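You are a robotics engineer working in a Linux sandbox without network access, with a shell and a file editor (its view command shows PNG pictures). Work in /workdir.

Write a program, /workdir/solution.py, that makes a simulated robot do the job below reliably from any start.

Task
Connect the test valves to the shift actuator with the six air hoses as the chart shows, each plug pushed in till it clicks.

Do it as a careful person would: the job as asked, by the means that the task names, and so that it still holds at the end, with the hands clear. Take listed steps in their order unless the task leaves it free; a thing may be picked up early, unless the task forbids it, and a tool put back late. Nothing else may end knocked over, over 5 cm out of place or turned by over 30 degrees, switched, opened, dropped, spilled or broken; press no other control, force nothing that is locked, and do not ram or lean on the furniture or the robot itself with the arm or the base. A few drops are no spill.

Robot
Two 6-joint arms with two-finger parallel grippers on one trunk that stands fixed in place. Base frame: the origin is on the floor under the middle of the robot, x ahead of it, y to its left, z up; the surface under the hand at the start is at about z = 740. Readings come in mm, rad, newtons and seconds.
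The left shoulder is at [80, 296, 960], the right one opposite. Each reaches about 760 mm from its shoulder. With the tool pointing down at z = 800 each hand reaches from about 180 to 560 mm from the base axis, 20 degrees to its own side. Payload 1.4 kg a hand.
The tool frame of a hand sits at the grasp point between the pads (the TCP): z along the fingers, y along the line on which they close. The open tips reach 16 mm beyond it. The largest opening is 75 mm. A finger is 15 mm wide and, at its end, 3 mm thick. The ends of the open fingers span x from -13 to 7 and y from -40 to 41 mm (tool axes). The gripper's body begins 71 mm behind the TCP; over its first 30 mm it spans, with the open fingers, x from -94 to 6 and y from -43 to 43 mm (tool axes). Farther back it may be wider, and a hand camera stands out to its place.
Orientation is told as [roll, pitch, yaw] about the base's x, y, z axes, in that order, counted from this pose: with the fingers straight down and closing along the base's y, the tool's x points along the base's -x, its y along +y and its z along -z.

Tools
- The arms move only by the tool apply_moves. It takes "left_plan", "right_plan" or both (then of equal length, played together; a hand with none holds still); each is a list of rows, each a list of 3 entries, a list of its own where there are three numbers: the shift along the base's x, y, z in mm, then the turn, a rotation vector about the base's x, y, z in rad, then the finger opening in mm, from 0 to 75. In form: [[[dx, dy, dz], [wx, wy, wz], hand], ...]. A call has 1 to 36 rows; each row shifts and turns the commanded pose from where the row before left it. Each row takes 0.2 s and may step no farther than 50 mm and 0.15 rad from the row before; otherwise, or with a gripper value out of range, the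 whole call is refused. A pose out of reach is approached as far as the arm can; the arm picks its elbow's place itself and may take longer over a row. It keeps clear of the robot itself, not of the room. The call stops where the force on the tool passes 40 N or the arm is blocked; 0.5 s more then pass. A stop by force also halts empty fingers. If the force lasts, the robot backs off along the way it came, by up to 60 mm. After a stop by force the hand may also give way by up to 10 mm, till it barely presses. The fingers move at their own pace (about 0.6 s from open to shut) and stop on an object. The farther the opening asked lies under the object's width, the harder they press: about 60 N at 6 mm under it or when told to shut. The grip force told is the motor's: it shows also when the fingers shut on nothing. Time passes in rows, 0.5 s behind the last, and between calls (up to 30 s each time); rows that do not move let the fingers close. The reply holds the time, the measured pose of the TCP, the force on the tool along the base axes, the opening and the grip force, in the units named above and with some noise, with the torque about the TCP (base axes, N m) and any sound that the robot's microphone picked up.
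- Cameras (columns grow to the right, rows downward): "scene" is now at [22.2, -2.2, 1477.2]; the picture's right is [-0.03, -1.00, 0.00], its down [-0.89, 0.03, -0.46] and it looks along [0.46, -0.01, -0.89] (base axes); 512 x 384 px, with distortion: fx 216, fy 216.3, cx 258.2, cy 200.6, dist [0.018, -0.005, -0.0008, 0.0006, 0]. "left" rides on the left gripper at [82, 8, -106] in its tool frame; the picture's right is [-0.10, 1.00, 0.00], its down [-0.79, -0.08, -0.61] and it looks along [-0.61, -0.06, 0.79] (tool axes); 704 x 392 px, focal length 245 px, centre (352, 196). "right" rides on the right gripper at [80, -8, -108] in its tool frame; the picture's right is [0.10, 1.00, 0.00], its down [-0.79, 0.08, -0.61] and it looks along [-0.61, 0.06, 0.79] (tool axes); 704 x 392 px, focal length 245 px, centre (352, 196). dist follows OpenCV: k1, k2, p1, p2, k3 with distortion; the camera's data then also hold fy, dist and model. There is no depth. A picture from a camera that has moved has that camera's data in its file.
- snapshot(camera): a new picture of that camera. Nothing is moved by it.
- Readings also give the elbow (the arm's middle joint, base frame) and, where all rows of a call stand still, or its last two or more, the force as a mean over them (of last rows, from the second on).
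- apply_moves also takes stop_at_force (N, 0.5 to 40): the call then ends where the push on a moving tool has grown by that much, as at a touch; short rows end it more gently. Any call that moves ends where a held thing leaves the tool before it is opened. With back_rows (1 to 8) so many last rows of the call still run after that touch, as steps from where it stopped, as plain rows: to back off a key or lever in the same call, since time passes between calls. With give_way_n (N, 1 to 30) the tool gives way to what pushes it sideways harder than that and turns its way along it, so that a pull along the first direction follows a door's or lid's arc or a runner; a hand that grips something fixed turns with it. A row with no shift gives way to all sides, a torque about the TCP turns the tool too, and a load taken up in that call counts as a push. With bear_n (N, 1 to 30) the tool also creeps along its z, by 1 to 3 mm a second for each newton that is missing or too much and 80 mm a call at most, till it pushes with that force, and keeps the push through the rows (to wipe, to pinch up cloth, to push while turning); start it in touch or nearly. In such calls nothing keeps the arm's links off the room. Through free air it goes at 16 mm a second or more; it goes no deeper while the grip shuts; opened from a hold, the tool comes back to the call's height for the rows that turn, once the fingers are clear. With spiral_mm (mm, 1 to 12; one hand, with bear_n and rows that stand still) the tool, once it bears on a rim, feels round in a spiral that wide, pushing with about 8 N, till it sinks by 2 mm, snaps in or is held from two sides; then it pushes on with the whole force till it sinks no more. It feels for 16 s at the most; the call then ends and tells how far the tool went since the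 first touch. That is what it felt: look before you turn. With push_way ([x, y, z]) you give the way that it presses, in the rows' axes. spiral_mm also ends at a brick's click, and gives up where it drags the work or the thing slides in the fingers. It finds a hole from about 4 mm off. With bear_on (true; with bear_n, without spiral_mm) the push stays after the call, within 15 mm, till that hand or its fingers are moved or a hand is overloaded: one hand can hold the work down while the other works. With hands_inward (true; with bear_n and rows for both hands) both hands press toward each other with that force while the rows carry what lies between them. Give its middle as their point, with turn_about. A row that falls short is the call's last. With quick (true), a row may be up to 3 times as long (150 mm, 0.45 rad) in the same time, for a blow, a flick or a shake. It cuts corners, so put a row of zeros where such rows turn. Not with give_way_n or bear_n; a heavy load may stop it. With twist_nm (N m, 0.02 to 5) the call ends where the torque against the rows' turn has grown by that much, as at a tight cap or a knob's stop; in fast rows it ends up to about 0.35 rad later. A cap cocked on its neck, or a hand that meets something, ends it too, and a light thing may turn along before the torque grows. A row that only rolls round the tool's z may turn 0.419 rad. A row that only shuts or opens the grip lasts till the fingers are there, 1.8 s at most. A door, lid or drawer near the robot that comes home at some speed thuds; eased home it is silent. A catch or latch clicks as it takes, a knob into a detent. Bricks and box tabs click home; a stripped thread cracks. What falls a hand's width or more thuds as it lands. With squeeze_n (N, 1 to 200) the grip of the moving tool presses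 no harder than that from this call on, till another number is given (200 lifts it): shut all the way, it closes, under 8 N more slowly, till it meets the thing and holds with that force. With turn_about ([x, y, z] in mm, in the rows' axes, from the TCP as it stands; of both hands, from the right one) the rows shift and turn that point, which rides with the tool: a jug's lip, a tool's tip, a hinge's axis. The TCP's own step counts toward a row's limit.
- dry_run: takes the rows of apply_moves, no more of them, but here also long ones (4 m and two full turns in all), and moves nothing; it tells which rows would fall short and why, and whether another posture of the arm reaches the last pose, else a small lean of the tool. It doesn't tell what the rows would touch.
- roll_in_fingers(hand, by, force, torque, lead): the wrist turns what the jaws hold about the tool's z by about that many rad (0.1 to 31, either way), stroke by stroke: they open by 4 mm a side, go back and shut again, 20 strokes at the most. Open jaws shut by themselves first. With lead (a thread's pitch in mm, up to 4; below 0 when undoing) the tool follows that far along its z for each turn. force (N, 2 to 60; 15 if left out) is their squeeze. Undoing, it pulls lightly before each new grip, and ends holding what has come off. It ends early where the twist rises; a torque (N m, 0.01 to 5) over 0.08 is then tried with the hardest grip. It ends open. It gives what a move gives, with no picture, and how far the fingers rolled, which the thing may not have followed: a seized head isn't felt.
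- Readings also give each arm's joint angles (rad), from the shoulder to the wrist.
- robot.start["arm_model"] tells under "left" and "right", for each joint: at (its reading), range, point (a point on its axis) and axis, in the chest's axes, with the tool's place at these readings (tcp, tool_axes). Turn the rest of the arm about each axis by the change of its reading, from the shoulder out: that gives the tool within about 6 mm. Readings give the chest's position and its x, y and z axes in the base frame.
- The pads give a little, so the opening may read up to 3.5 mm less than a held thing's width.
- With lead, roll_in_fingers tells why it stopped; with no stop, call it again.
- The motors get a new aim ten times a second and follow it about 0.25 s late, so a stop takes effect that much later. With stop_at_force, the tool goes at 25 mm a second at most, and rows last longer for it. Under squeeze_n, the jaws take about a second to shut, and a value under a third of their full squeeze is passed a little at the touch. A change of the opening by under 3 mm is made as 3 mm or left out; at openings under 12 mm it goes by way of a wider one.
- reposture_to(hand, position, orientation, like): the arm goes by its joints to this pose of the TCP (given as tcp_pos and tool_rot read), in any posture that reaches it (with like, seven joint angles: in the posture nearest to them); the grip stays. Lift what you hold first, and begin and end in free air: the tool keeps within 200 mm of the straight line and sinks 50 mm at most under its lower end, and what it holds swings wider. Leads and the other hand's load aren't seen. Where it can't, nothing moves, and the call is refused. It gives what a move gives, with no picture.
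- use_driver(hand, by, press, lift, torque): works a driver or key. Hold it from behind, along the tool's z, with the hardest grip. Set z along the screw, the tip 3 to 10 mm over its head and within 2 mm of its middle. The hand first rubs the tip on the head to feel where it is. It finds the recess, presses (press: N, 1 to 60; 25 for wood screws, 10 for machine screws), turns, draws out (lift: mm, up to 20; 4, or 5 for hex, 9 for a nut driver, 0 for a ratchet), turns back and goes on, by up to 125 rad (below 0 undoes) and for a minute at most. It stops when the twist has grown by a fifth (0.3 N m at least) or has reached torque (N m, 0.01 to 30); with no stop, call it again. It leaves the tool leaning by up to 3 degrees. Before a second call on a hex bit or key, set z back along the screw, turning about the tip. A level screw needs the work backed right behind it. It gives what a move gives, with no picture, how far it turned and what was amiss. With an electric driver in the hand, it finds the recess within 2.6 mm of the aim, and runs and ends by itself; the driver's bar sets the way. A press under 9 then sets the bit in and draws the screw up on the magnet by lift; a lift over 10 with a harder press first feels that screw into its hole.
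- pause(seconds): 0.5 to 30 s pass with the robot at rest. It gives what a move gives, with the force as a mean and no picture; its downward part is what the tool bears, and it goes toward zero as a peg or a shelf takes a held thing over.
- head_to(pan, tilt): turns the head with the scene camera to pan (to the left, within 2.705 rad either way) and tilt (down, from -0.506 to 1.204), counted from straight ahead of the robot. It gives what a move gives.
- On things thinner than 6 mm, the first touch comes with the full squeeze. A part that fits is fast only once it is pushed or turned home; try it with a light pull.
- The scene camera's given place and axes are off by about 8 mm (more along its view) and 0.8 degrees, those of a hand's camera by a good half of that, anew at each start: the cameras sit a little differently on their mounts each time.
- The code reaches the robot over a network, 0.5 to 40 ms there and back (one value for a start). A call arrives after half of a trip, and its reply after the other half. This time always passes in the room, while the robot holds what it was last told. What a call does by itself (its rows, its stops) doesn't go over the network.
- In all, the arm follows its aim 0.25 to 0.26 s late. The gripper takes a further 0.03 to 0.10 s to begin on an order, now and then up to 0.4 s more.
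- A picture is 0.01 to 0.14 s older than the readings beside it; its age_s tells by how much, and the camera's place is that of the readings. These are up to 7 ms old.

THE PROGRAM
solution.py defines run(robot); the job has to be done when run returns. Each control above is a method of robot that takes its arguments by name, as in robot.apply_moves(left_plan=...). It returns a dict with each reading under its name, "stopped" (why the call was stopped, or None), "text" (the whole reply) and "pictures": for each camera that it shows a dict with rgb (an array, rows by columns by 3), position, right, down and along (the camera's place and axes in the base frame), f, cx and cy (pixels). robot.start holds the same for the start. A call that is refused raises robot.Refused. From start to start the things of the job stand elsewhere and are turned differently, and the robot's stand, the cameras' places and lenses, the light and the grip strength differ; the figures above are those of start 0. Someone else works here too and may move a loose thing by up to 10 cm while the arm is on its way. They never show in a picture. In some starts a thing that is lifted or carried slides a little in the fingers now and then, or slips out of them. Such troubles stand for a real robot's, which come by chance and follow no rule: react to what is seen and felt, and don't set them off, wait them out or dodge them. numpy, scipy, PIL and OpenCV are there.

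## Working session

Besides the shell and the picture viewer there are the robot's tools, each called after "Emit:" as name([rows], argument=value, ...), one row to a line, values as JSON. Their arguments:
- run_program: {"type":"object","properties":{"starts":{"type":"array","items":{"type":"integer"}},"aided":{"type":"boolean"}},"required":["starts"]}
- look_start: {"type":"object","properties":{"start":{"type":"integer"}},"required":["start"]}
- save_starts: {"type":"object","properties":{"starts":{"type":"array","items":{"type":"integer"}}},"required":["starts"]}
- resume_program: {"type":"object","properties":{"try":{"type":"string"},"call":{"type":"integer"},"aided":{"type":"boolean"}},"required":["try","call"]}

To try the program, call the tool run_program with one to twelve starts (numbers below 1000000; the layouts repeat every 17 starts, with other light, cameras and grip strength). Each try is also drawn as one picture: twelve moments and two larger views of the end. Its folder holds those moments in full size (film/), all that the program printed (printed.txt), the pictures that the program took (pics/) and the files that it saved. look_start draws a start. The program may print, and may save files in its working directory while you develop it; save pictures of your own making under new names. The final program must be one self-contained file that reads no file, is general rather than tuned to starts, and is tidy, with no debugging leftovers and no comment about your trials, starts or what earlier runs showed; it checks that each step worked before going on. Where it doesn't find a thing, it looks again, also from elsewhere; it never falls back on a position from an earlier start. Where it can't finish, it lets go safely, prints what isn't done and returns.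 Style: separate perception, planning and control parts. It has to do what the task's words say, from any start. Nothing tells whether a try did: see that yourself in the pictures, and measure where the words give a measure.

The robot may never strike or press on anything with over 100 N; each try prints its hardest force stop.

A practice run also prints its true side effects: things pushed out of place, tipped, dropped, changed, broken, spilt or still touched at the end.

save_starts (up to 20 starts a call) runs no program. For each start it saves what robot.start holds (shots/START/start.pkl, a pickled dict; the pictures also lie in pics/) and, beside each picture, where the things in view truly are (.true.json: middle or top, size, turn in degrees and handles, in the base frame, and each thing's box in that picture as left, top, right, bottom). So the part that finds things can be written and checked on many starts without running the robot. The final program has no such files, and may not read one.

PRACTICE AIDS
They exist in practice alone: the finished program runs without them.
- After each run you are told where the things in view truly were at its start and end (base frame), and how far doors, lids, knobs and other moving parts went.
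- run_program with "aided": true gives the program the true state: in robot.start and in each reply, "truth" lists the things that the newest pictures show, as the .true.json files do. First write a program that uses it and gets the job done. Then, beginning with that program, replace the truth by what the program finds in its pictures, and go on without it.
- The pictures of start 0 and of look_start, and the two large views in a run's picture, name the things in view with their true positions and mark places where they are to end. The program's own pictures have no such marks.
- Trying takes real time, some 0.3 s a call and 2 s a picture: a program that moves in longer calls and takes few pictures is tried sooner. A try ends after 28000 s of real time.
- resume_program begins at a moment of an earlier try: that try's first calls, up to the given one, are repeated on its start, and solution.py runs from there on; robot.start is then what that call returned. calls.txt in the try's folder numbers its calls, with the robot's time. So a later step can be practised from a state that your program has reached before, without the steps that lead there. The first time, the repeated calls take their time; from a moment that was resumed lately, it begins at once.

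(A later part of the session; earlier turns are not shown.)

```bash
cd /workdir && wc -l src/*.py && cat src/a_head.py src/b_rig.py
```

```text
  102 src/a_head.py
  223 src/b_face.py
  107 src/b_rig.py
  276 src/c_plug.py
  306 src/d_plan.py
  238 src/e_arm.py
  213 src/f_hand.py
  167 src/g_job.py
 1632 total
"""Connects the test valves to the shift actuator with six air hoses, as the chart shows.

Lengths are in mm, angles in rad, poses are 4x4 matrices in the base frame unless named otherwise.
The rig's frame lies on the table under the socket faces, midway between the two blocks:
x points into the sockets, y to the left, z up.
"""
import math
import random
from collections import Counter
from contextlib import suppress
from dataclasses import dataclass
from functools import cache
from typing import NamedTuple

import cv2
import numpy as np
from scipy import ndimage
from scipy.optimize import linear_sum_assignment
from scipy.spatial.transform import Rotation

# ======================================================================================
# Geometry
# ======================================================================================

HANDS = ("left", "right")
SIDE = {"left": 1, "right": -1}
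TOOL_DOWN = np.diag([-1.0, 1.0, -1.0])
TABLE_Z = 740.0

VALVES = {1: 250.0, 2: 210.0, 3: 170.0, 4: 130.0, 5: 90.0, 6: 50.0}
PORTS = {"SPLIT A": -51.0, "SPLIT B": -89.0, "GEAR A": -131.0, "GEAR B": -169.0,
         "RANGE A": -211.0, "RANGE B": -249.0}
SOCKET_Z = 40.0
RIG_HALF_WIDTH = 292.0


def unit(v):
    return np.asarray(v, float) / np.linalg.norm(v)


def turn(rotvec):
    return cv2.Rodrigues(np.asarray(rotvec, float))[0]


def rotvec_of(matrix):
    return Rotation.from_matrix(matrix).as_rotvec()


def pose(axes=np.eye(3), point=(0, 0, 0)):
    result = np.eye(4)
    result[:3, :3], result[:3, 3] = axes, point
    return result


def inverse(frame):
    return pose(frame[:3, :3].T, -frame[:3, :3].T @ frame[:3, 3])


def carry(frame, points):
    return np.asarray(points, float) @ frame[:3, :3].T + frame[:3, 3]


def nudged(frame, step):
    """The frame shifted by step[:3] and turned about its own origin by step[3:], in its parent's axes."""
    return pose(turn(step[3:]) @ frame[:3, :3], frame[:3, 3] + step[:3])


def step_between(start, end):
    return np.r_[end[:3, 3] - start[:3, 3], rotvec_of(end[:3, :3] @ start[:3, :3].T)]


def shifted(frame, x=0.0, y=0.0, z=0.0):
    return pose(frame[:3, :3], frame[:3, 3] + [x, y, z])


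def tool_at(point, pitch, yaw=0.0):
    """A tool pose with the fingers raised forward from straight down by `pitch`."""
    return pose(turn([0, 0, yaw]) @ turn([0, -pitch, 0]) @ TOOL_DOWN, point)


def grid(xs, ys, z):
    """Points in a level plane, a row for each y."""
    return np.stack(np.broadcast_arrays(*np.meshgrid(xs, ys), z), -1).astype(float)


def robust_fit(misfit, start, spread, outlier, centre=None, rounds=6):
    """Gauss-Newton fit. misfit(x) is in standard deviations and counts less beyond `outlier`;
    x is drawn toward `centre` within `spread`. Returns x and the information matrix of the data."""
    x = np.array(start, float)
    spread = np.asarray(spread, float)
    centre = x.copy() if centre is None else centre
    for _ in range(rounds):
        error = misfit(x)
        slopes = np.array([(misfit(x + d) - error) / d.sum() for d in np.diag(spread * 1e-3)]).T
        weighted = slopes.T / (1 + (error / outlier) ** 2)
        information = weighted @ slopes
        change = np.linalg.solve(information + np.diag(spread ** -2), weighted @ error + (x - centre) / spread ** 2)
        x -= change
        if np.max(np.abs(change / spread)) < 1e-3:
            break
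    return x, information



def rig_pattern():
    """Points on the two blocks and round them, and how bright each is."""
    spots = [(x, y, 6, 35) for x in (12, 35, 58) for y in (17, -17)]
    spots += [(x, y, 70, 50) for x in (16, 50) for y in (-110, -190)]
    for y in VALVES.values():
        spots += [(47, y, 80, 40), (68, y, 80, 40), (57, y - 20, 70, 100), (0, y - 20, 45, 150), (0, y, 28, 140)]
    for y in PORTS.values():
        spots += [(0, y, 45, 70), (0, y, 28, 70), (50, y, 62, 110)]
    for y in (*VALVES.values(), *PORTS.values()):
        spots += [(8, y, 70, 190), (25, y, 70, 180), (-5, y, 4, 60), (-25, y, 0, 110)]
    return np.array(spots, float)[:, :3], np.array(spots, float)[:, 3]


def find_rig(picture):
    """The rig's rough pose from a scene picture, or None."""
    points, tones = rig_pattern()
    gray, tones = cv2.GaussianBlur(picture.gray, (0, 0), 0.8), unit(tones - tones.mean())
    x, y, yaw = 550.0, 0.0, 0.0
    for step, count in ((9.0, 25), (2.0, 5)):
        steps = step * np.arange(-count, count + 1)
        places = grid(x + steps, y + steps, TABLE_Z).reshape(-1, 3)
        found = []
        for angle in yaw + steps[abs(steps) < 120] / RIG_HALF_WIDTH:
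            seen = sample(gray, picture.pixels(places[:, None] + points @ turn([0, 0, angle]).T))
            scores = seen @ tones / (seen.std(1) + 5) / np.sqrt(len(tones))
            found.append((scores.max(), *places[scores.argmax(), :2], angle))
        score, x, y, yaw = max(found)
    note("rig", float(score), float(x), float(y), float(yaw))  #dev
    return pose(turn([0, 0, yaw]), (x, y, TABLE_Z)) if score > 0.7 else None


# The chart is read in a flat view: each row is ROW high, and its three columns span these pixels.
ROW, NUMBERS, BAR, NAMES = 40, (15, 85), (100, 300), (308, 440)
BY_HUE = ("red", "orange", "yellow", "green", "blue")


def coloured_bars(rgb):
    """The bars that stand on white paper in an upright picture, from the top down: their corners and hues."""
    hue, saturation, value = hsv_of(rgb)
    paper, bars = (saturation < 0.25) & (value > 0.45), []
    for low, high, lettering_gap in ((-25, 12, 25), (12, 150, 3), (190, 260, 25)):
        vivid = (saturation > 0.35) & (value > 0.3) & (hue > low) & (hue <= high)
        blobs, _ = ndimage.label(ndimage.binary_closing(vivid, np.ones((1, lettering_gap))))
        for number in np.flatnonzero(np.bincount(blobs.ravel())[1:] > 300) + 1:
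            blob = blobs == number
            spots = np.argwhere(blob)[:, ::-1].astype(np.float32)
            size = cv2.minAreaRect(spots)[1]
            rim = ndimage.binary_dilation(blob, iterations=3) & ~ndimage.binary_dilation(blob, iterations=2)
            if 3 < max(size) / min(size) < 14 and paper[rim].mean() > 0.8:
                corners = [spots[(spots @ way).argmax()] for way in ((-1, -1), (1, -1), (1, 1), (-1, 1))]
                bars.append((np.array(corners), hue[blob & vivid].mean()))
    middle = np.median([corners[:, 0].mean() for corners, _ in bars] or 0)
    return sorted((bar for bar in bars if bar[0][0, 0] < middle < bar[0][1, 0]), key=lambda bar: bar[0][:, 1].mean())


def likeness(cell, texts):
    """How much the dark print in a cell looks like each of the texts. A last letter counts as much as a word."""
    ink = np.clip((np.percentile(cell, 80) - cell) / max(np.ptp(cell), 1.0) - 0.15, 0, 1)
    x, y, width, height = cv2.boundingRect(ndimage.binary_opening(ink > 0.2, np.ones((6, 1))).astype(np.uint8))
    words = [text.split() for text in texts]
    spans = [(x, width)] if len(words[0]) == 1 else [(x, width - 18), (x + width - 13, 13)]
    if min(spans[0][1], height) < 4:
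        return np.zeros(len(texts))

    def match(word, left, wide):
        letters = cv2.GaussianBlur(np.pad(lettering(word, wide, height, 26), 1), (0, 0), 1.2)
        return cv2.matchTemplate(np.pad(ink, 3)[y:y + height + 6, left:left + wide + 6], letters, cv2.TM_CCOEFF_NORMED).max()

    return np.array([np.mean([match(word, *span) for word, span in zip(text, spans)]) for text in words])


def read_column(flat, left, right, texts):
    """Which of the texts stands in each row, each of them once, and how well that matches."""
    scores = np.array([likeness(row[4:-4, left:right], texts) for row in np.split(flat, len(texts))])
    LOG.append(("column", scores))  #dev
    rows, choice = linear_sum_assignment(scores, maximize=True)
    return [texts[index] for index in choice], scores[rows, choice].min()


def read_chart(picture):
    """For each colour the y of its valve and of its port, or None if the chart doesn't show whole."""
    upright = np.s_[::-1, ::-1] if picture.camera[2, 1] > 0 else np.s_[:]
    bars, readings = coloured_bars(picture.rgb[upright]), [(0.0, None)]
    if len(bars) != len(BY_HUE):
        return None
    colours = [BY_HUE[rank] for rank in np.argsort(np.argsort([hue for _, hue in bars]))]
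    gray, seen = np.ascontiguousarray(picture.gray[upright]), np.concatenate([corners for corners, _ in bars])
    for white in range(len(VALVES)):
        corners = np.float32([(BAR[side], (row + part) * ROW) for row in range(len(VALVES)) if row != white
                              for side, part in ((0, 0.17), (1, 0.17), (1, 0.83), (0, 0.83))])
        mapping, _ = cv2.findHomography(seen, corners)
        flat = cv2.warpPerspective(gray, mapping, (NAMES[1], len(VALVES) * ROW), flags=cv2.INTER_CUBIC, borderValue=-1e3)
        misfit = (cv2.perspectiveTransform(seen[None], mapping)[0] - corners)[:, 1].std()
        note("white", white, float(misfit), float(flat[:, NUMBERS[0]:].min()))  #dev
        if misfit > 0.08 * ROW or flat[:, NUMBERS[0]:].min() < -200:
            continue
        valves, valves_match = read_column(flat, *NUMBERS, [str(number) for number in VALVES])
        ports, ports_match = read_column(flat, *NAMES, list(PORTS))
        rows = zip(colours[:white] + ["white"] + colours[white:], valves, ports)
        readings.append((min(valves_match, ports_match),
                         {colour: (VALVES[int(valve)], PORTS[port]) for colour, valve, port in rows}))
        LOG.append(("flat", readings[-1][0], flat))  #dev
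    match, chart = max(readings, key=lambda reading: reading[0])
    note("chart", float(match), chart)  #dev
    return chart if match > 0.4 else None
```

```bash
cd /workdir && cat src/b_face.py src/c_plug.py
```

```text
# ======================================================================================
# Perception
# ======================================================================================

class Picture:
    """A camera picture with the pose of its camera (x right, y down, z along the view)."""

    def __init__(self, data):
        self.rgb = np.ascontiguousarray(data["rgb"][..., :3])
        self.gray = cv2.cvtColor(self.rgb, cv2.COLOR_RGB2GRAY).astype(np.float32)
        self.focal = np.array([data["f"], data.get("fy", data["f"])])
        self.centre = np.array([data["cx"], data["cy"]]) - 0.5
        self.radial = np.array(data.get("dist", (0, 0)), float)[:2]
        axes = np.array([data["right"], data["down"], data["along"]], float).T
        self.camera = pose(Rotation.from_matrix(axes).as_matrix(), data["position"])

    def pixels(self, points, camera=None):
        """Where points show; those behind the camera land far outside the picture."""
        local = carry(inverse(self.camera if camera is None else camera), points)
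        flat = local[..., :2] / np.maximum(local[..., 2:], 1e-3)
        if self.radial.any():
            square = np.minimum((flat ** 2).sum(-1, keepdims=True), 3.0)
            flat = flat * (1 + self.radial[0] * square + self.radial[1] * square ** 2)
        return flat * self.focal + self.centre

    def rays(self, pixels):
        """Directions of view in the camera's axes, for a lens without distortion."""
        flat = (np.asarray(pixels, float) - self.centre) / self.focal
        return np.concatenate([flat, np.ones_like(flat[..., :1])], -1)

    def holds(self, pixels, margin=0):
        height, width = self.gray.shape
        return ((pixels > margin) & (pixels < [width - 1 - margin, height - 1 - margin])).all(-1)


def sample(image, pixels, outside=0.0):
    at = np.clip(pixels, -1e4, 1e4).astype(np.float32)
    return cv2.remap(image, at[..., 0], at[..., 1], cv2.INTER_LINEAR, borderValue=(outside,) * 4)


def hsv_of(rgb):
    """Hue in degrees from -60 (purple) on, saturation and value."""
    hue, saturation, value = cv2.split(cv2.cvtColor(np.float32(rgb) / 255, cv2.COLOR_RGB2HSV))
    return (hue + 60) % 360 - 60, saturation, value


def lettering(text, width, height, stroke):
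    """The text as an ink map that just fills width by height pixels."""
    sheet = np.zeros((200, 120 * len(text) + 100), np.uint8)
    cv2.putText(sheet, text, (30, 150), cv2.FONT_HERSHEY_SIMPLEX, 4, 255, stroke, cv2.LINE_AA)
    x, y, w, h = cv2.boundingRect(sheet)
    return cv2.resize(sheet[y:y + h, x:x + w], (width, height), interpolation=cv2.INTER_AREA) / np.float32(255)


def peak_offset(before, at, after):
    return 0.5 * (before - after) / min(before - 2 * at + after, -1e-9)


@dataclass
class FaceFix:
    """A camera's pose in the rig's frame, as found from the socket faces."""
    camera: np.ndarray
    information: np.ndarray
    marks: int
    score: float


class FaceTracker:
    """Finds a hand camera's pose from the holes and the lettering on the two socket faces."""

    SCALE, LEFT, TOP = 2.0, 320.0, 92.0
    WORDS = (("TEST", 203.2, 162.3, 13.0, 24.7), ("VALVES", 157.6, 96.8, 13.0, 24.7),
             ("SPLIT", -44.3, -95.6, 12.6, 25.8), ("GEAR", -124.2, -175.7, 12.6, 25.8),
             ("RANGE", -204.6, -255.4, 14.0, 24.4))

    def __init__(self):
        self.sockets = [*VALVES.values(), *PORTS.values()]
        self.drawing = cv2.GaussianBlur(self._draw(), (0, 0), 1.0)
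        self.marks = [(y, SOCKET_Z, 7, 7) for y in self.sockets] + [(y, 60.5, 7, 8.5) for y in self.sockets]
        self.marks += [(y, 19, 11, 7) for y in (193, 172, 148, 128, 107, -57, -83, -137, -163, -217, -243)]

    def _draw(self):
        fine = 4 * self.SCALE
        sheet = np.full((int(110 * fine), int(640 * fine)), 110, np.float32)

        def box(left, right, low, high):
            return sheet[round((self.TOP - high) * fine):round((self.TOP - low) * fine),
                         round((self.LEFT - left) * fine):round((self.LEFT - right) * fine)]

        def write(text, area, tone, stroke):
            area += (tone - area) * lettering(text, *area.shape[::-1], stroke)

        box(292, -292, 4, 11)[:] = box(-33, -267, 11, 70)[:] = 25
        box(274, 26, 11, 70)[:] = 150
        for middle in (-70, -150, -230):
            box(middle + 37, middle - 37, 11, 70)[:] = 80
        for y, name in zip(self.sockets, "123456ABABAB"):
            cv2.circle(sheet, (round((self.LEFT - y) * fine), round((self.TOP - SOCKET_Z) * fine)),
                       round(3.4 * fine), 25, -1)
            half = 3.0 if name == "1" else 4.2
            write(name, box(y + half, y - half, 52.4, 68.0), 30 if y > 0 else 200, 26)
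        for text, *area in self.WORDS:
            write(text, box(*area), 40 if area[0] > 0 else 190, 18)
        return cv2.resize(sheet, None, fx=0.25, fy=0.25, interpolation=cv2.INTER_AREA)

    def _to_picture(self, picture, camera, scale, border=0):
        """Homography from the pixels of a flat view of the faces to those of the picture."""
        lens = np.diag([*picture.focal, 1.0])
        lens[:2, 2] = picture.centre
        plane = np.array([[0, 0, 0], [-1 / scale, 0, self.LEFT + border - 0.5 / scale],
                          [0, -1 / scale, self.TOP + border - 0.5 / scale]])
        plane[:, 2] -= camera[:3, 3]
        return lens @ camera[:3, :3].T @ plane

    def _flat_view(self, picture, camera, scale, border=0):
        size = (int((640 + 2 * border) * scale), int((110 + 2 * border) * scale))
        return cv2.warpPerspective(picture.gray, self._to_picture(picture, camera, scale, border), size,
                                   flags=cv2.INTER_LINEAR | cv2.WARP_INVERSE_MAP, borderValue=-1e4)

    def _in_sight(self, camera, y):
        sight = np.array([0, y, SOCKET_Z]) - camera[:3, 3]
        return sight[0] > 0.3 * np.linalg.norm(sight) and sight @ camera[:3, 2] > 30

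    def _guesses(self, picture, camera, reach, count):
        """Poses that each bring one socket's whole column onto a likely match, with that socket's y."""
        view = self._flat_view(picture, camera, 1.0, reach)
        view[view < 0] = 100
        drawing = cv2.resize(self.drawing, None, fx=1 / self.SCALE, fy=1 / self.SCALE, interpolation=cv2.INTER_AREA)
        found = []
        for y in filter(lambda y: self._in_sight(camera, y), self.sockets):
            column, row = int(self.LEFT - y - 16), int(self.TOP - 68)
            scores = cv2.matchTemplate(view[row:row + 56 + 2 * reach, column:column + 32 + 2 * reach],
                                       drawing[row:row + 56, column:column + 32], cv2.TM_CCOEFF_NORMED)
            for _ in range(2):
                _, score, _, (u, v) = cv2.minMaxLoc(scores)
                cv2.circle(scores, (u, v), 12, -1, -1)
                wanted = np.array([0, y, SOCKET_Z]) - camera[:3, 3]
                seen = wanted - [0, u - reach, v - reach]
                found.append((score, y, nudged(camera, np.r_[0, 0, 0, np.cross(unit(seen), unit(wanted))])))
        return [(guess, y) for _, y, guess in sorted(found, key=lambda f: -f[0])[:count]]

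    def _match(self, picture, camera, search, near, within):
        """The marks that show within `search` mm of their places: points, pixels and scores."""
        view = self._flat_view(picture, camera, self.SCALE)
        to_picture = self._to_picture(picture, camera, self.SCALE)
        pad = int(search * self.SCALE)
        points, pixels, scores = [], [], []
        for y, z, half_width, half_height in self.marks:
            u0, u1, v0, v1 = (round(c * self.SCALE) for c in (self.LEFT - y - half_width, self.LEFT - y + half_width,
                                                              self.TOP - z - half_height, self.TOP - z + half_height))
            window = view[v0 - pad:v1 + pad, u0 - pad:u1 + pad]
            if abs(y - near) > within or not self._in_sight(camera, y) or window.min() < 0:
                continue
            match = cv2.matchTemplate(window, self.drawing[v0:v1, u0:u1], cv2.TM_CCOEFF_NORMED)
            _, score, _, (u, v) = cv2.minMaxLoc(match)
            if score > 0.6 and 0 < u < 2 * pad and 0 < v < 2 * pad:
                spot = to_picture @ [(u0 + u1 - 1) / 2 + u - pad + peak_offset(*match[v, u - 1:u + 2]),
                                     (v0 + v1 - 1) / 2 + v - pad + peak_offset(*match[v - 1:v + 2, u]), 1]
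                points.append((0, y, z))
                pixels.append(spot[:2] / spot[2])
                scores.append(score)
        return np.array(points, float), np.array(pixels), np.array(scores)

    def _grow(self, picture, expected, spread, camera, near):
        """Fits the pose to the marks round one socket, then to more and more of them."""
        for search, within in ((5, 50), (5, 100), (4, 200), (3, 700), (2, 700)):
            points, pixels, scores = self._match(picture, camera, search, near, within)
            if len(points) < 2:
                continue
            noise = (0.15 + 1.2 * (1 - scores))[:, None] * (search / 2)
            step, information = robust_fit(
                lambda s: ((picture.pixels(points, nudged(expected, s)) - pixels) / noise).ravel(),
                step_between(expected, camera), spread, 2.0, centre=np.zeros(6))
            camera = nudged(expected, step)
        if len(points) < 5:
            return None
        good = np.linalg.norm(picture.pixels(points, camera) - pixels, axis=1) < 1.0
        return FaceFix(camera, information, int(good.sum()), float((scores[good] ** 3).sum()))

    def locate(self, picture, expected, settled):
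        """The camera's pose in the rig's frame or None; `settled` tells that `expected` is good to a few mm."""
        spread = np.repeat([4.0, 0.015] if settled else [12.0, 0.06], 3)
        guesses = self._guesses(picture, expected, *((12, 3) if settled else (50, 8)))
        fixes = [self._grow(picture, expected, spread, guess, y) for guess, y in guesses]
        best = max(filter(None, fixes), key=lambda fix: fix.score, default=None)
        return best if best and best.marks >= (8 if settled else 14) else None


FINGER_END = np.array([10.0, 38.5, 14.5])


def nominal_mount(hand):
    """The hand camera's pose in the tool frame, as built."""
    place = np.array([80.0, 8.0 * SIDE[hand], -108.0])
    along, right = unit(-place), unit([-0.1 * SIDE[hand], 1, 0])
    return pose(np.array([right, np.cross(along, right), along]).T, place)


def find_mount(hand, pictures):
    """The hand camera's pose in the tool frame, from the wide open fingers, which stay dark in all pictures."""
    zoom, top, left = 4, 105, 235
    brightest = np.max([picture.gray for picture in pictures], 0)[top:top + 115, left:left + 234]
    brightest = cv2.resize(brightest, None, fx=zoom, fy=zoom, interpolation=cv2.INTER_CUBIC)
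    dark = np.percentile(brightest, 4)
    blobs, _ = ndimage.label(brightest < dark + 0.4 * (np.median(brightest[:30 * zoom]) - dark))
    ends = []
    for roots in np.array_split(blobs[-1], 2):
        if not roots.any():
            return None
        rows, columns = np.nonzero(blobs == np.bincount(roots[roots > 0]).argmax())
        end = rows < rows.min() + 2.5 * zoom
        ends.append((np.array([columns[end].mean(), rows[end].mean()]) + 0.5) / zoom - 0.5 + [left, top])
    mount, points = nominal_mount(hand), FINGER_END * [[1, -1, 1], [1, 1, 1]]

    def misfit(shift):
        return (pictures[0].pixels(points, nudged(mount, np.r_[shift, 0, 0, 0])) - ends).ravel()

    shift, _ = robust_fit(misfit, np.zeros(3), [20] * 3, 100)
    if np.abs(misfit(shift)).max() > 2.5 or np.linalg.norm(shift) > 25:
        return None
    return nudged(mount, np.r_[shift, 0, 0, 0])



# A plug's frame lies in the middle of its coloured body, with x toward the tip.
NOTHING, BRASS, PAINT = range(3)
PLUG_TIP, PLUG_RADIUS, STEM = 31.0, 8.0, 14.0
SEATED_X = STEM - PLUG_TIP
PLUG_PARTS = np.array([(17, 30, 2.5, BRASS), (11, 17, 7.8, BRASS), (-10.3, 11, 7.8, PAINT),
                       (-18, -10.3, 3.8, PAINT), (-45, -18, 2, PAINT)])


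def plug_stuff(eye, points):
    """What of a plug is seen from `eye` toward the points, all in the plug's frame."""
    rays = (points - eye)[:, None]
    back, front, radius, stuff = PLUG_PARTS.T
    square = (rays[..., 1:] ** 2).sum(-1)
    nearest = -(rays[..., 1:] @ eye[1:]) / square
    depth = nearest ** 2 - (eye[1:] @ eye[1:] - radius ** 2) / square
    half = np.sqrt(np.maximum(depth, 0))
    ends = (np.array([back, front])[:, None] - eye[0]) / (rays[..., 0] + 1e-9)
    enter, leave = np.maximum(nearest - half, ends.min(0)), np.minimum(nearest + half, ends.max(0))
    enter[enter >= leave] = np.inf
    return np.where(np.isfinite(enter.min(1)), stuff[enter.argmin(1)], NOTHING).astype(int)


PLUG_SIDES = np.array([(x, 2.5) for x in range(19, 29, 2)] + [(x, 7.9) for x in range(-9, 17, 2)]
                      + [(-14, 3.7), (-16, 3.7)])
PLUG_RIMS = np.array([(17, 8.0), (11, 8.0), (-10.4, 7.7)])
CLOSE_RIMS = np.array([(x, 7.9, side * angle) for side in (-1, 1) for x, arc in (
    (16.5, (0.45, 1.0, 4)), (10.3, (0.1, 1.25, 7)), (-9.9, (1.3, 2.6, 8))) for angle in np.linspace(*arc)])
PLUG_TOP = grid(np.arange(-9, 9), np.arange(-5, 6), 6)
PLUG_FLANKS = grid(np.arange(-18, 14), [-14, -12, 12, 14], 4)
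PLUG_AROUND = grid(np.arange(-50, 55), np.arange(-24, 25), 0)


def on_cylinders(eye, x, radius, angle, lengthwise=False):
    """Points on a plug's edges, `angle` round from the side that faces the eye, and directions across them."""
    sine, cosine = np.sin(angle + np.arctan2(eye[1], eye[2])), np.cos(angle + np.arctan2(eye[1], eye[2]))
    points = np.stack([x, radius * sine, radius * cosine], 1)
    along = np.where(np.reshape(lengthwise, (-1, 1)), [1, 0, 0], np.stack([0 * x, cosine, -sine], 1))
    normals = np.cross(along, points - eye)
    return points, normals / np.linalg.norm(normals, axis=1, keepdims=True)


def plug_outline(eye):
    """Points on the edges that show from `eye`, their outward directions, and the stuff inside and outside."""
    away = max(np.hypot(eye[1], eye[2]), 9.0)
    edges = [(x, radius, angle, 0) for x, radius in PLUG_RIMS for angle in np.linspace(-np.pi, np.pi, 33)[1:]]
    edges += [(x, radius, side * np.arccos(radius / away), 1) for x, radius in PLUG_SIDES for side in (-1, 1)]
    x, radius, angle, lengthwise = np.array(edges).T
    points, normals = on_cylinders(eye, x, radius, angle, lengthwise)
    inner, close, outer, beyond = (plug_stuff(eye, points + k * normals) for k in (-1.2, -0.4, 0.4, 1.2))
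    keep = (close != outer) & (close == inner) & (outer == beyond) & ~((x == 17) & (np.abs(angle) < 0.3))
    normals[inner < outer] *= -1
    return points[keep], normals[keep], np.maximum(inner, outer)[keep], np.minimum(inner, outer)[keep]


def strongest_edges(steps, slopes, weights=1.0):
    """For each row of slopes, taken between the steps, where the steepest one lies and how steep it is."""
    best = (slopes * weights)[:, 1:-1].argmax(1) + 1
    around = np.take_along_axis(slopes, best[:, None] + [-1, 0, 1], 1)
    return steps[best + 1] + 0.5 * np.clip([peak_offset(*three) for three in around], -1, 1), np.maximum(around[:, 1], 0)


COLOURS = ("blue", "green", "red", "yellow", "white", "orange")
# Mixes of red, green and blue in which each stuff is brighter than what lies round it, also in the shade.
TINTS = {"blue": (-1, 0, 1), "green": (-0.5, 1, -0.5), "red": (1, -1, 0), "yellow": (0, 1, -1),
         "white": (0, 0, 1), "orange": (1, -1, 0), "brass": (1, 0, -1)}


def colour_maps(rgb):
    """For each colour and for brass, how much each pixel looks like it. Brass is duller than its neighbours."""
    hue, saturation, value = hsv_of(rgb)
    pale = saturation < 0.25
    usual = float(np.median(np.r_[value[:len(value) // 2][pale[:len(value) // 2]], 1.0]))
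    bare = (pale & (np.abs(value - usual) < 0.25 * usual)).astype(np.float32)
    table = (cv2.blur(bare * value, (71, 71)) + 0.05 * usual) / (cv2.blur(bare, (71, 71)) + 0.05)
    bright = (value - table) / np.clip(1.02 - table, 0.02, 0.35 * table + 0.02)
    vivid = np.clip((saturation - 0.25) / 0.25, 0, 1) * np.clip((value - 0.1) / 0.1, 0, 1)
    glare = np.clip((value - 0.93) / 0.05, 0, 1)
    shine = np.clip(bright - 0.5, glare, 1)
    bleached = glare * np.clip((140 - rgb[..., 1] + rgb[..., 2]) / 20, 0, 1)
    bands = {"red": (-15, 11), "orange": (14, 32 + 8 * shine + 22 * bleached), "brass": (32 + 8 * shine, 46 - 4 * shine),
             "yellow": (46 - 4 * shine, 64), "green": (66, 100), "blue": (200, 240)}
    maps = {name: vivid * np.clip(np.minimum(hue - low, high - hue) / 3 + 0.5, 0, 1)
            for name, (low, high) in bands.items()}
    return dict(maps, white=(1 - vivid) * np.clip(bright, 0, 1))


def behind_blocks(eye, points):
    """Whether the blocks stand on these points or between them and the eye."""
    bounds = (np.array([[-3, -275, -1], [140, 275, 86]]) - eye) / (points[..., None, :] - eye + 1e-9)
    return bounds.min(-2).max(-1) < np.minimum(bounds.max(-2).min(-1), 1)


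TABLE_GRID = grid(np.arange(-350, 150, 3), np.arange(-600, 600, 3), PLUG_RADIUS)


@dataclass(eq=False)
class Sighting:
    """A plug that stands in `socket`, or else lies on the table, perhaps under a hose of the colour `cover`."""
    colour: str
    plug: np.ndarray
    score: float
    cover: str | None = None
    socket: float | None = None


class PlugSight:
    """Finds plugs in one picture. `camera` is the camera's pose in the frame that the plugs are given in."""

    def __init__(self, picture, camera):
        self.picture, self.camera = picture, camera
        self.rgb = picture.rgb.astype(np.float32)
        self.maps = colour_maps(self.rgb)

    def _outline(self, plug):
        """The outline's points, pixels, outward pixel steps for one mm, and the stuff inside and outside."""
        camera = inverse(plug) @ self.camera
        points, normals, inner, outer = plug_outline(camera[:3, 3])
        pixels = self.picture.pixels(points, camera)
        return points, pixels, self.picture.pixels(points + normals, camera) - pixels, inner, outer

    def _contrast(self, colour, inside, outside, inner, outer):
        """How well the colours at these pixels, a row for each point of the outline, match the plug's."""
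        paint, brass = (sample(self.maps[name], inside) - sample(self.maps[name], outside) for name in (colour, "brass"))
        return np.where((inner == BRASS)[:, None], brass, np.where((outer == BRASS)[:, None], (paint - brass) / 2, paint))

    def slide(self, colour, plug, reach):
        """The best match of the outline within `reach` mm across the view: its score and the plug's pose."""
        _, pixels, out, inner, outer = self._outline(plug)
        depth = carry(inverse(self.camera), plug[:3, 3])[2]
        if depth < 40:
            return -1.0, plug
        steps = np.arange(-reach, reach + 0.1, 1.5 if reach > 3 else 1.0)
        shifts = np.stack(np.meshgrid(steps, steps), -1).reshape(-1, 2)
        spots = pixels[:, None] + shifts * self.picture.focal / depth
        scores = self._contrast(colour, spots - 1.8 * out[:, None], spots + 1.8 * out[:, None], inner, outer).mean(0)
        return scores.max(), nudged(plug, np.r_[self.camera[:3, :2] @ shifts[scores.argmax()], 0, 0, 0])

    def _drawn_to(self, edges, across, noise, points, plug, expected, spread):
        """The pose that brings the points onto the edges. `spread` bounds its step from `expected`, in its axes."""
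        def misfit(step):
            moved = self.picture.pixels(points, inverse(expected @ nudged(np.eye(4), step)) @ self.camera)
            return ((moved - edges) * across).sum(1) / noise

        step, _ = robust_fit(misfit, step_between(np.eye(4), inverse(expected) @ plug), spread, 1.5, np.zeros(6), 4)
        return expected @ nudged(np.eye(4), step)

    def on_table(self, colour, plug):
        """The score and pose of a plug that lies on the table about where `plug` shows."""
        eye = self.camera[:3, 3]
        ray = plug[:3, 3] - eye
        plug = level = lying_at(eye + ray * (PLUG_RADIUS - eye[2]) / min(ray[2], -1.0), heading_of(plug))
        for search in (3.0, 2.0, 1.5):
            points, pixels, out, inner, outer = self._outline(plug)
            across = out / np.linalg.norm(out, axis=1, keepdims=True)
            steps = np.arange(-search - 1, search + 1.1, 0.5)
            spots = pixels[:, None] + steps[:, None] * across[:, None]
            shades = sample(self.rgb, spots)
            fitting = self._contrast(colour, spots - 1.5 * across[:, None], spots + 1.5 * across[:, None], inner, outer)
            offsets, slopes = strongest_edges(steps, np.linalg.norm(shades[:, 2:] - shades[:, :-2], axis=-1),
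                                              0.3 + np.maximum(fitting[:, 1:-1], 0))
            plug = self._drawn_to(pixels + offsets[:, None] * across, across, (0.25 + 6 / (slopes + 0.1)) * search / 1.5,
                                  points, plug, level, [8, 8, 0.7, 0.001, 0.01, 0.3])
        return self.slide(colour, plug, 0)[0], plug

    def _rims(self, plug):
        """The points, pixels and outward directions of the rims that show from close behind."""
        camera = inverse(plug) @ self.camera
        points, normals = on_cylinders(camera[:3, 3], *CLOSE_RIMS.T)
        normals *= np.sign((normals * points)[:, 1:].sum(1, keepdims=True))
        pixels = self.picture.pixels(points, camera)
        out = self.picture.pixels(points + normals, camera) - pixels
        return points, pixels, out / np.linalg.norm(out, axis=1, keepdims=True)

    def close_up(self, colour, expected, reach, free=False):
        """The score and pose of a plug between the fingers, within `reach` pixels of where it is expected.
        The view from behind tells its tilt and its place along its axis only roughly; unless `free`, they are kept."""
        brass, paint = (np.maximum(self.rgb @ np.float32(TINTS[name]), 0) for name in ("brass", colour))
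        shifts = grid(*(np.arange(-r, r + 1) for r in reach), 0).reshape(-1, 3)[:, :2]

        def tint(spots):
            return np.where(CLOSE_RIMS[:, :1] > 15, sample(brass, spots), sample(paint, spots))

        def best_shift(tilted):
            _, pixels, out = self._rims(tilted)
            inside, outside = (tint((pixels + k * out)[:, None] + shifts) for k in (-1.5, 1.5))
            scores = np.clip((inside - outside) / (inside + outside + 20) / 0.4, -1, 1).mean(0)
            merits = scores + 0.5 * free * np.clip((inside - outside) / 150, -1, 1).mean(0)
            return merits.max(), scores[merits.argmax()], shifts[merits.argmax()], tilted

        tilts = np.arange(-0.32, 0.33, 0.08) if free else [0]
        _, score, shift, expected = max((best_shift(expected @ pose(turn([0, tilt, 0]))) for tilt in tilts),
                                        key=lambda found: found[0])
        shift = shift / self.picture.focal * carry(inverse(self.camera), expected[:3, 3])[2]
        plug = nudged(expected, np.r_[self.camera[:3, :2] @ shift, 0, 0, 0])
        spread = [10, 4, 4, 0.001, 0.1, 0.02] if free else [0.1, 4, 4, 0.001, 0.005, 0.02]
        for search in (2.5, 2.0, 1.5)[1 - free:]:
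            points, pixels, out = self._rims(plug)
            steps = np.arange(-search - 1, search + 1.1, 0.5)
            tints = tint(pixels[:, None] + steps[:, None] * out[:, None])
            offsets, slopes = strongest_edges(steps, tints[:, :-2] - tints[:, 2:])
            plug = self._drawn_to(pixels + offsets[:, None] * out, out, 0.25 + 3 / (slopes + 0.1),
                                  points, plug, expected, spread)
        return score, plug

    def _shown(self, colour, plug, points):
        """How much of a colour shows at these points of a plug's frame."""
        return sample(self.maps[colour], self.picture.pixels(carry(plug, points), self.camera))

    def cover(self, colour, plug):
        """The colour of another hose that shows both on this plug and beside it, or None."""
        share, other = max((min(self._shown(other, plug, PLUG_TOP).mean(), 2 * self._shown(other, plug, PLUG_FLANKS).mean()),
                            other) for other in COLOURS if other != colour)
        return other if share > 0.05 else None

    def clutter(self, colour, plug):
        """Which points of PLUG_AROUND are hidden by other hoses that reach beyond the plug, or by the blocks."""
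        own, beside = self._shown(colour, plug, PLUG_AROUND), np.abs(PLUG_AROUND[..., 1]) > 10
        hoses = [cv2.blur(self._shown(other, plug, PLUG_AROUND) - own, (3, 3)) > 0.55 for other in COLOURS]
        blocks = behind_blocks(self.camera[:3, 3], carry(plug, PLUG_AROUND))
        return np.any([blocks, *(hose for hose in hoses if (hose & beside).sum() > 25)], 0)

    def in_socket(self, colour, socket):
        """The plug of this colour that stands in the socket, or None."""
        plugs = [shifted(seated_at(socket), x=-out) for out in range(-1, 12)]
        scores = [self.slide(colour, plug, 0)[0] for plug in plugs]
        plug = plugs[np.argmax(ndimage.gaussian_filter1d(scores, 1.0, mode="nearest"))]
        score = self.slide(colour, plug, 1)[0]
        return Sighting(colour, plug, score, socket=socket) if score > 0.35 else None

    def find_lying(self, colour, near=None):
        """The plugs of this colour that show whole on the table, or on the part of it near a point."""
        blobs = cv2.blur(sample(self.maps[colour], self.picture.pixels(TABLE_GRID, self.camera)), (5, 5))
        blobs[behind_blocks(self.camera[:3, 3], TABLE_GRID)] = 0
        if near is not None:
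            blobs[np.linalg.norm(TABLE_GRID - near, axis=-1) > 130] = 0
        found = []
        for _ in range(8):
            _, strength, _, (u, v) = cv2.minMaxLoc(blobs)
            if strength < 0.42:
                break
            cv2.circle(blobs, (u, v), 6, 0, -1)
            trials = [self.slide(colour, lying_at(TABLE_GRID[v, u], heading), 7.5)
                      for heading in np.linspace(-np.pi, np.pi, 24, endpoint=False)]
            score, plug = max(trials, key=lambda trial: trial[0])
            if score > 0.25:
                score, plug = self.on_table(colour, plug)
                if score > 0.35 and self.picture.holds(self._outline(plug)[1]).all():
                    found.append(Sighting(colour, plug, score, self.cover(colour, plug)))
        return distinct(found)


def lying_at(point, heading):
    return pose(turn([0, 0, heading]), [point[0], point[1], PLUG_RADIUS])


def seated_at(socket, roll=0.0):
    return pose(turn([roll, 0, 0]), [SEATED_X, socket, SOCKET_Z])


def heading_of(plug):
    return np.arctan2(plug[1, 0], plug[0, 0])


def apart(one, other):
    return np.linalg.norm(one[:3, 3] - other[:3, 3])


def distinct(sightings):
    """The best sighting of each plug, the clearest first."""
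    kept = []
    for sighting in sorted(sightings, key=lambda sighting: -sighting.score):
        if all(apart(sighting.plug, other.plug) > (20 if sighting.colour == other.colour else 12) for other in kept):
            kept.append(sighting)
    return kept
```

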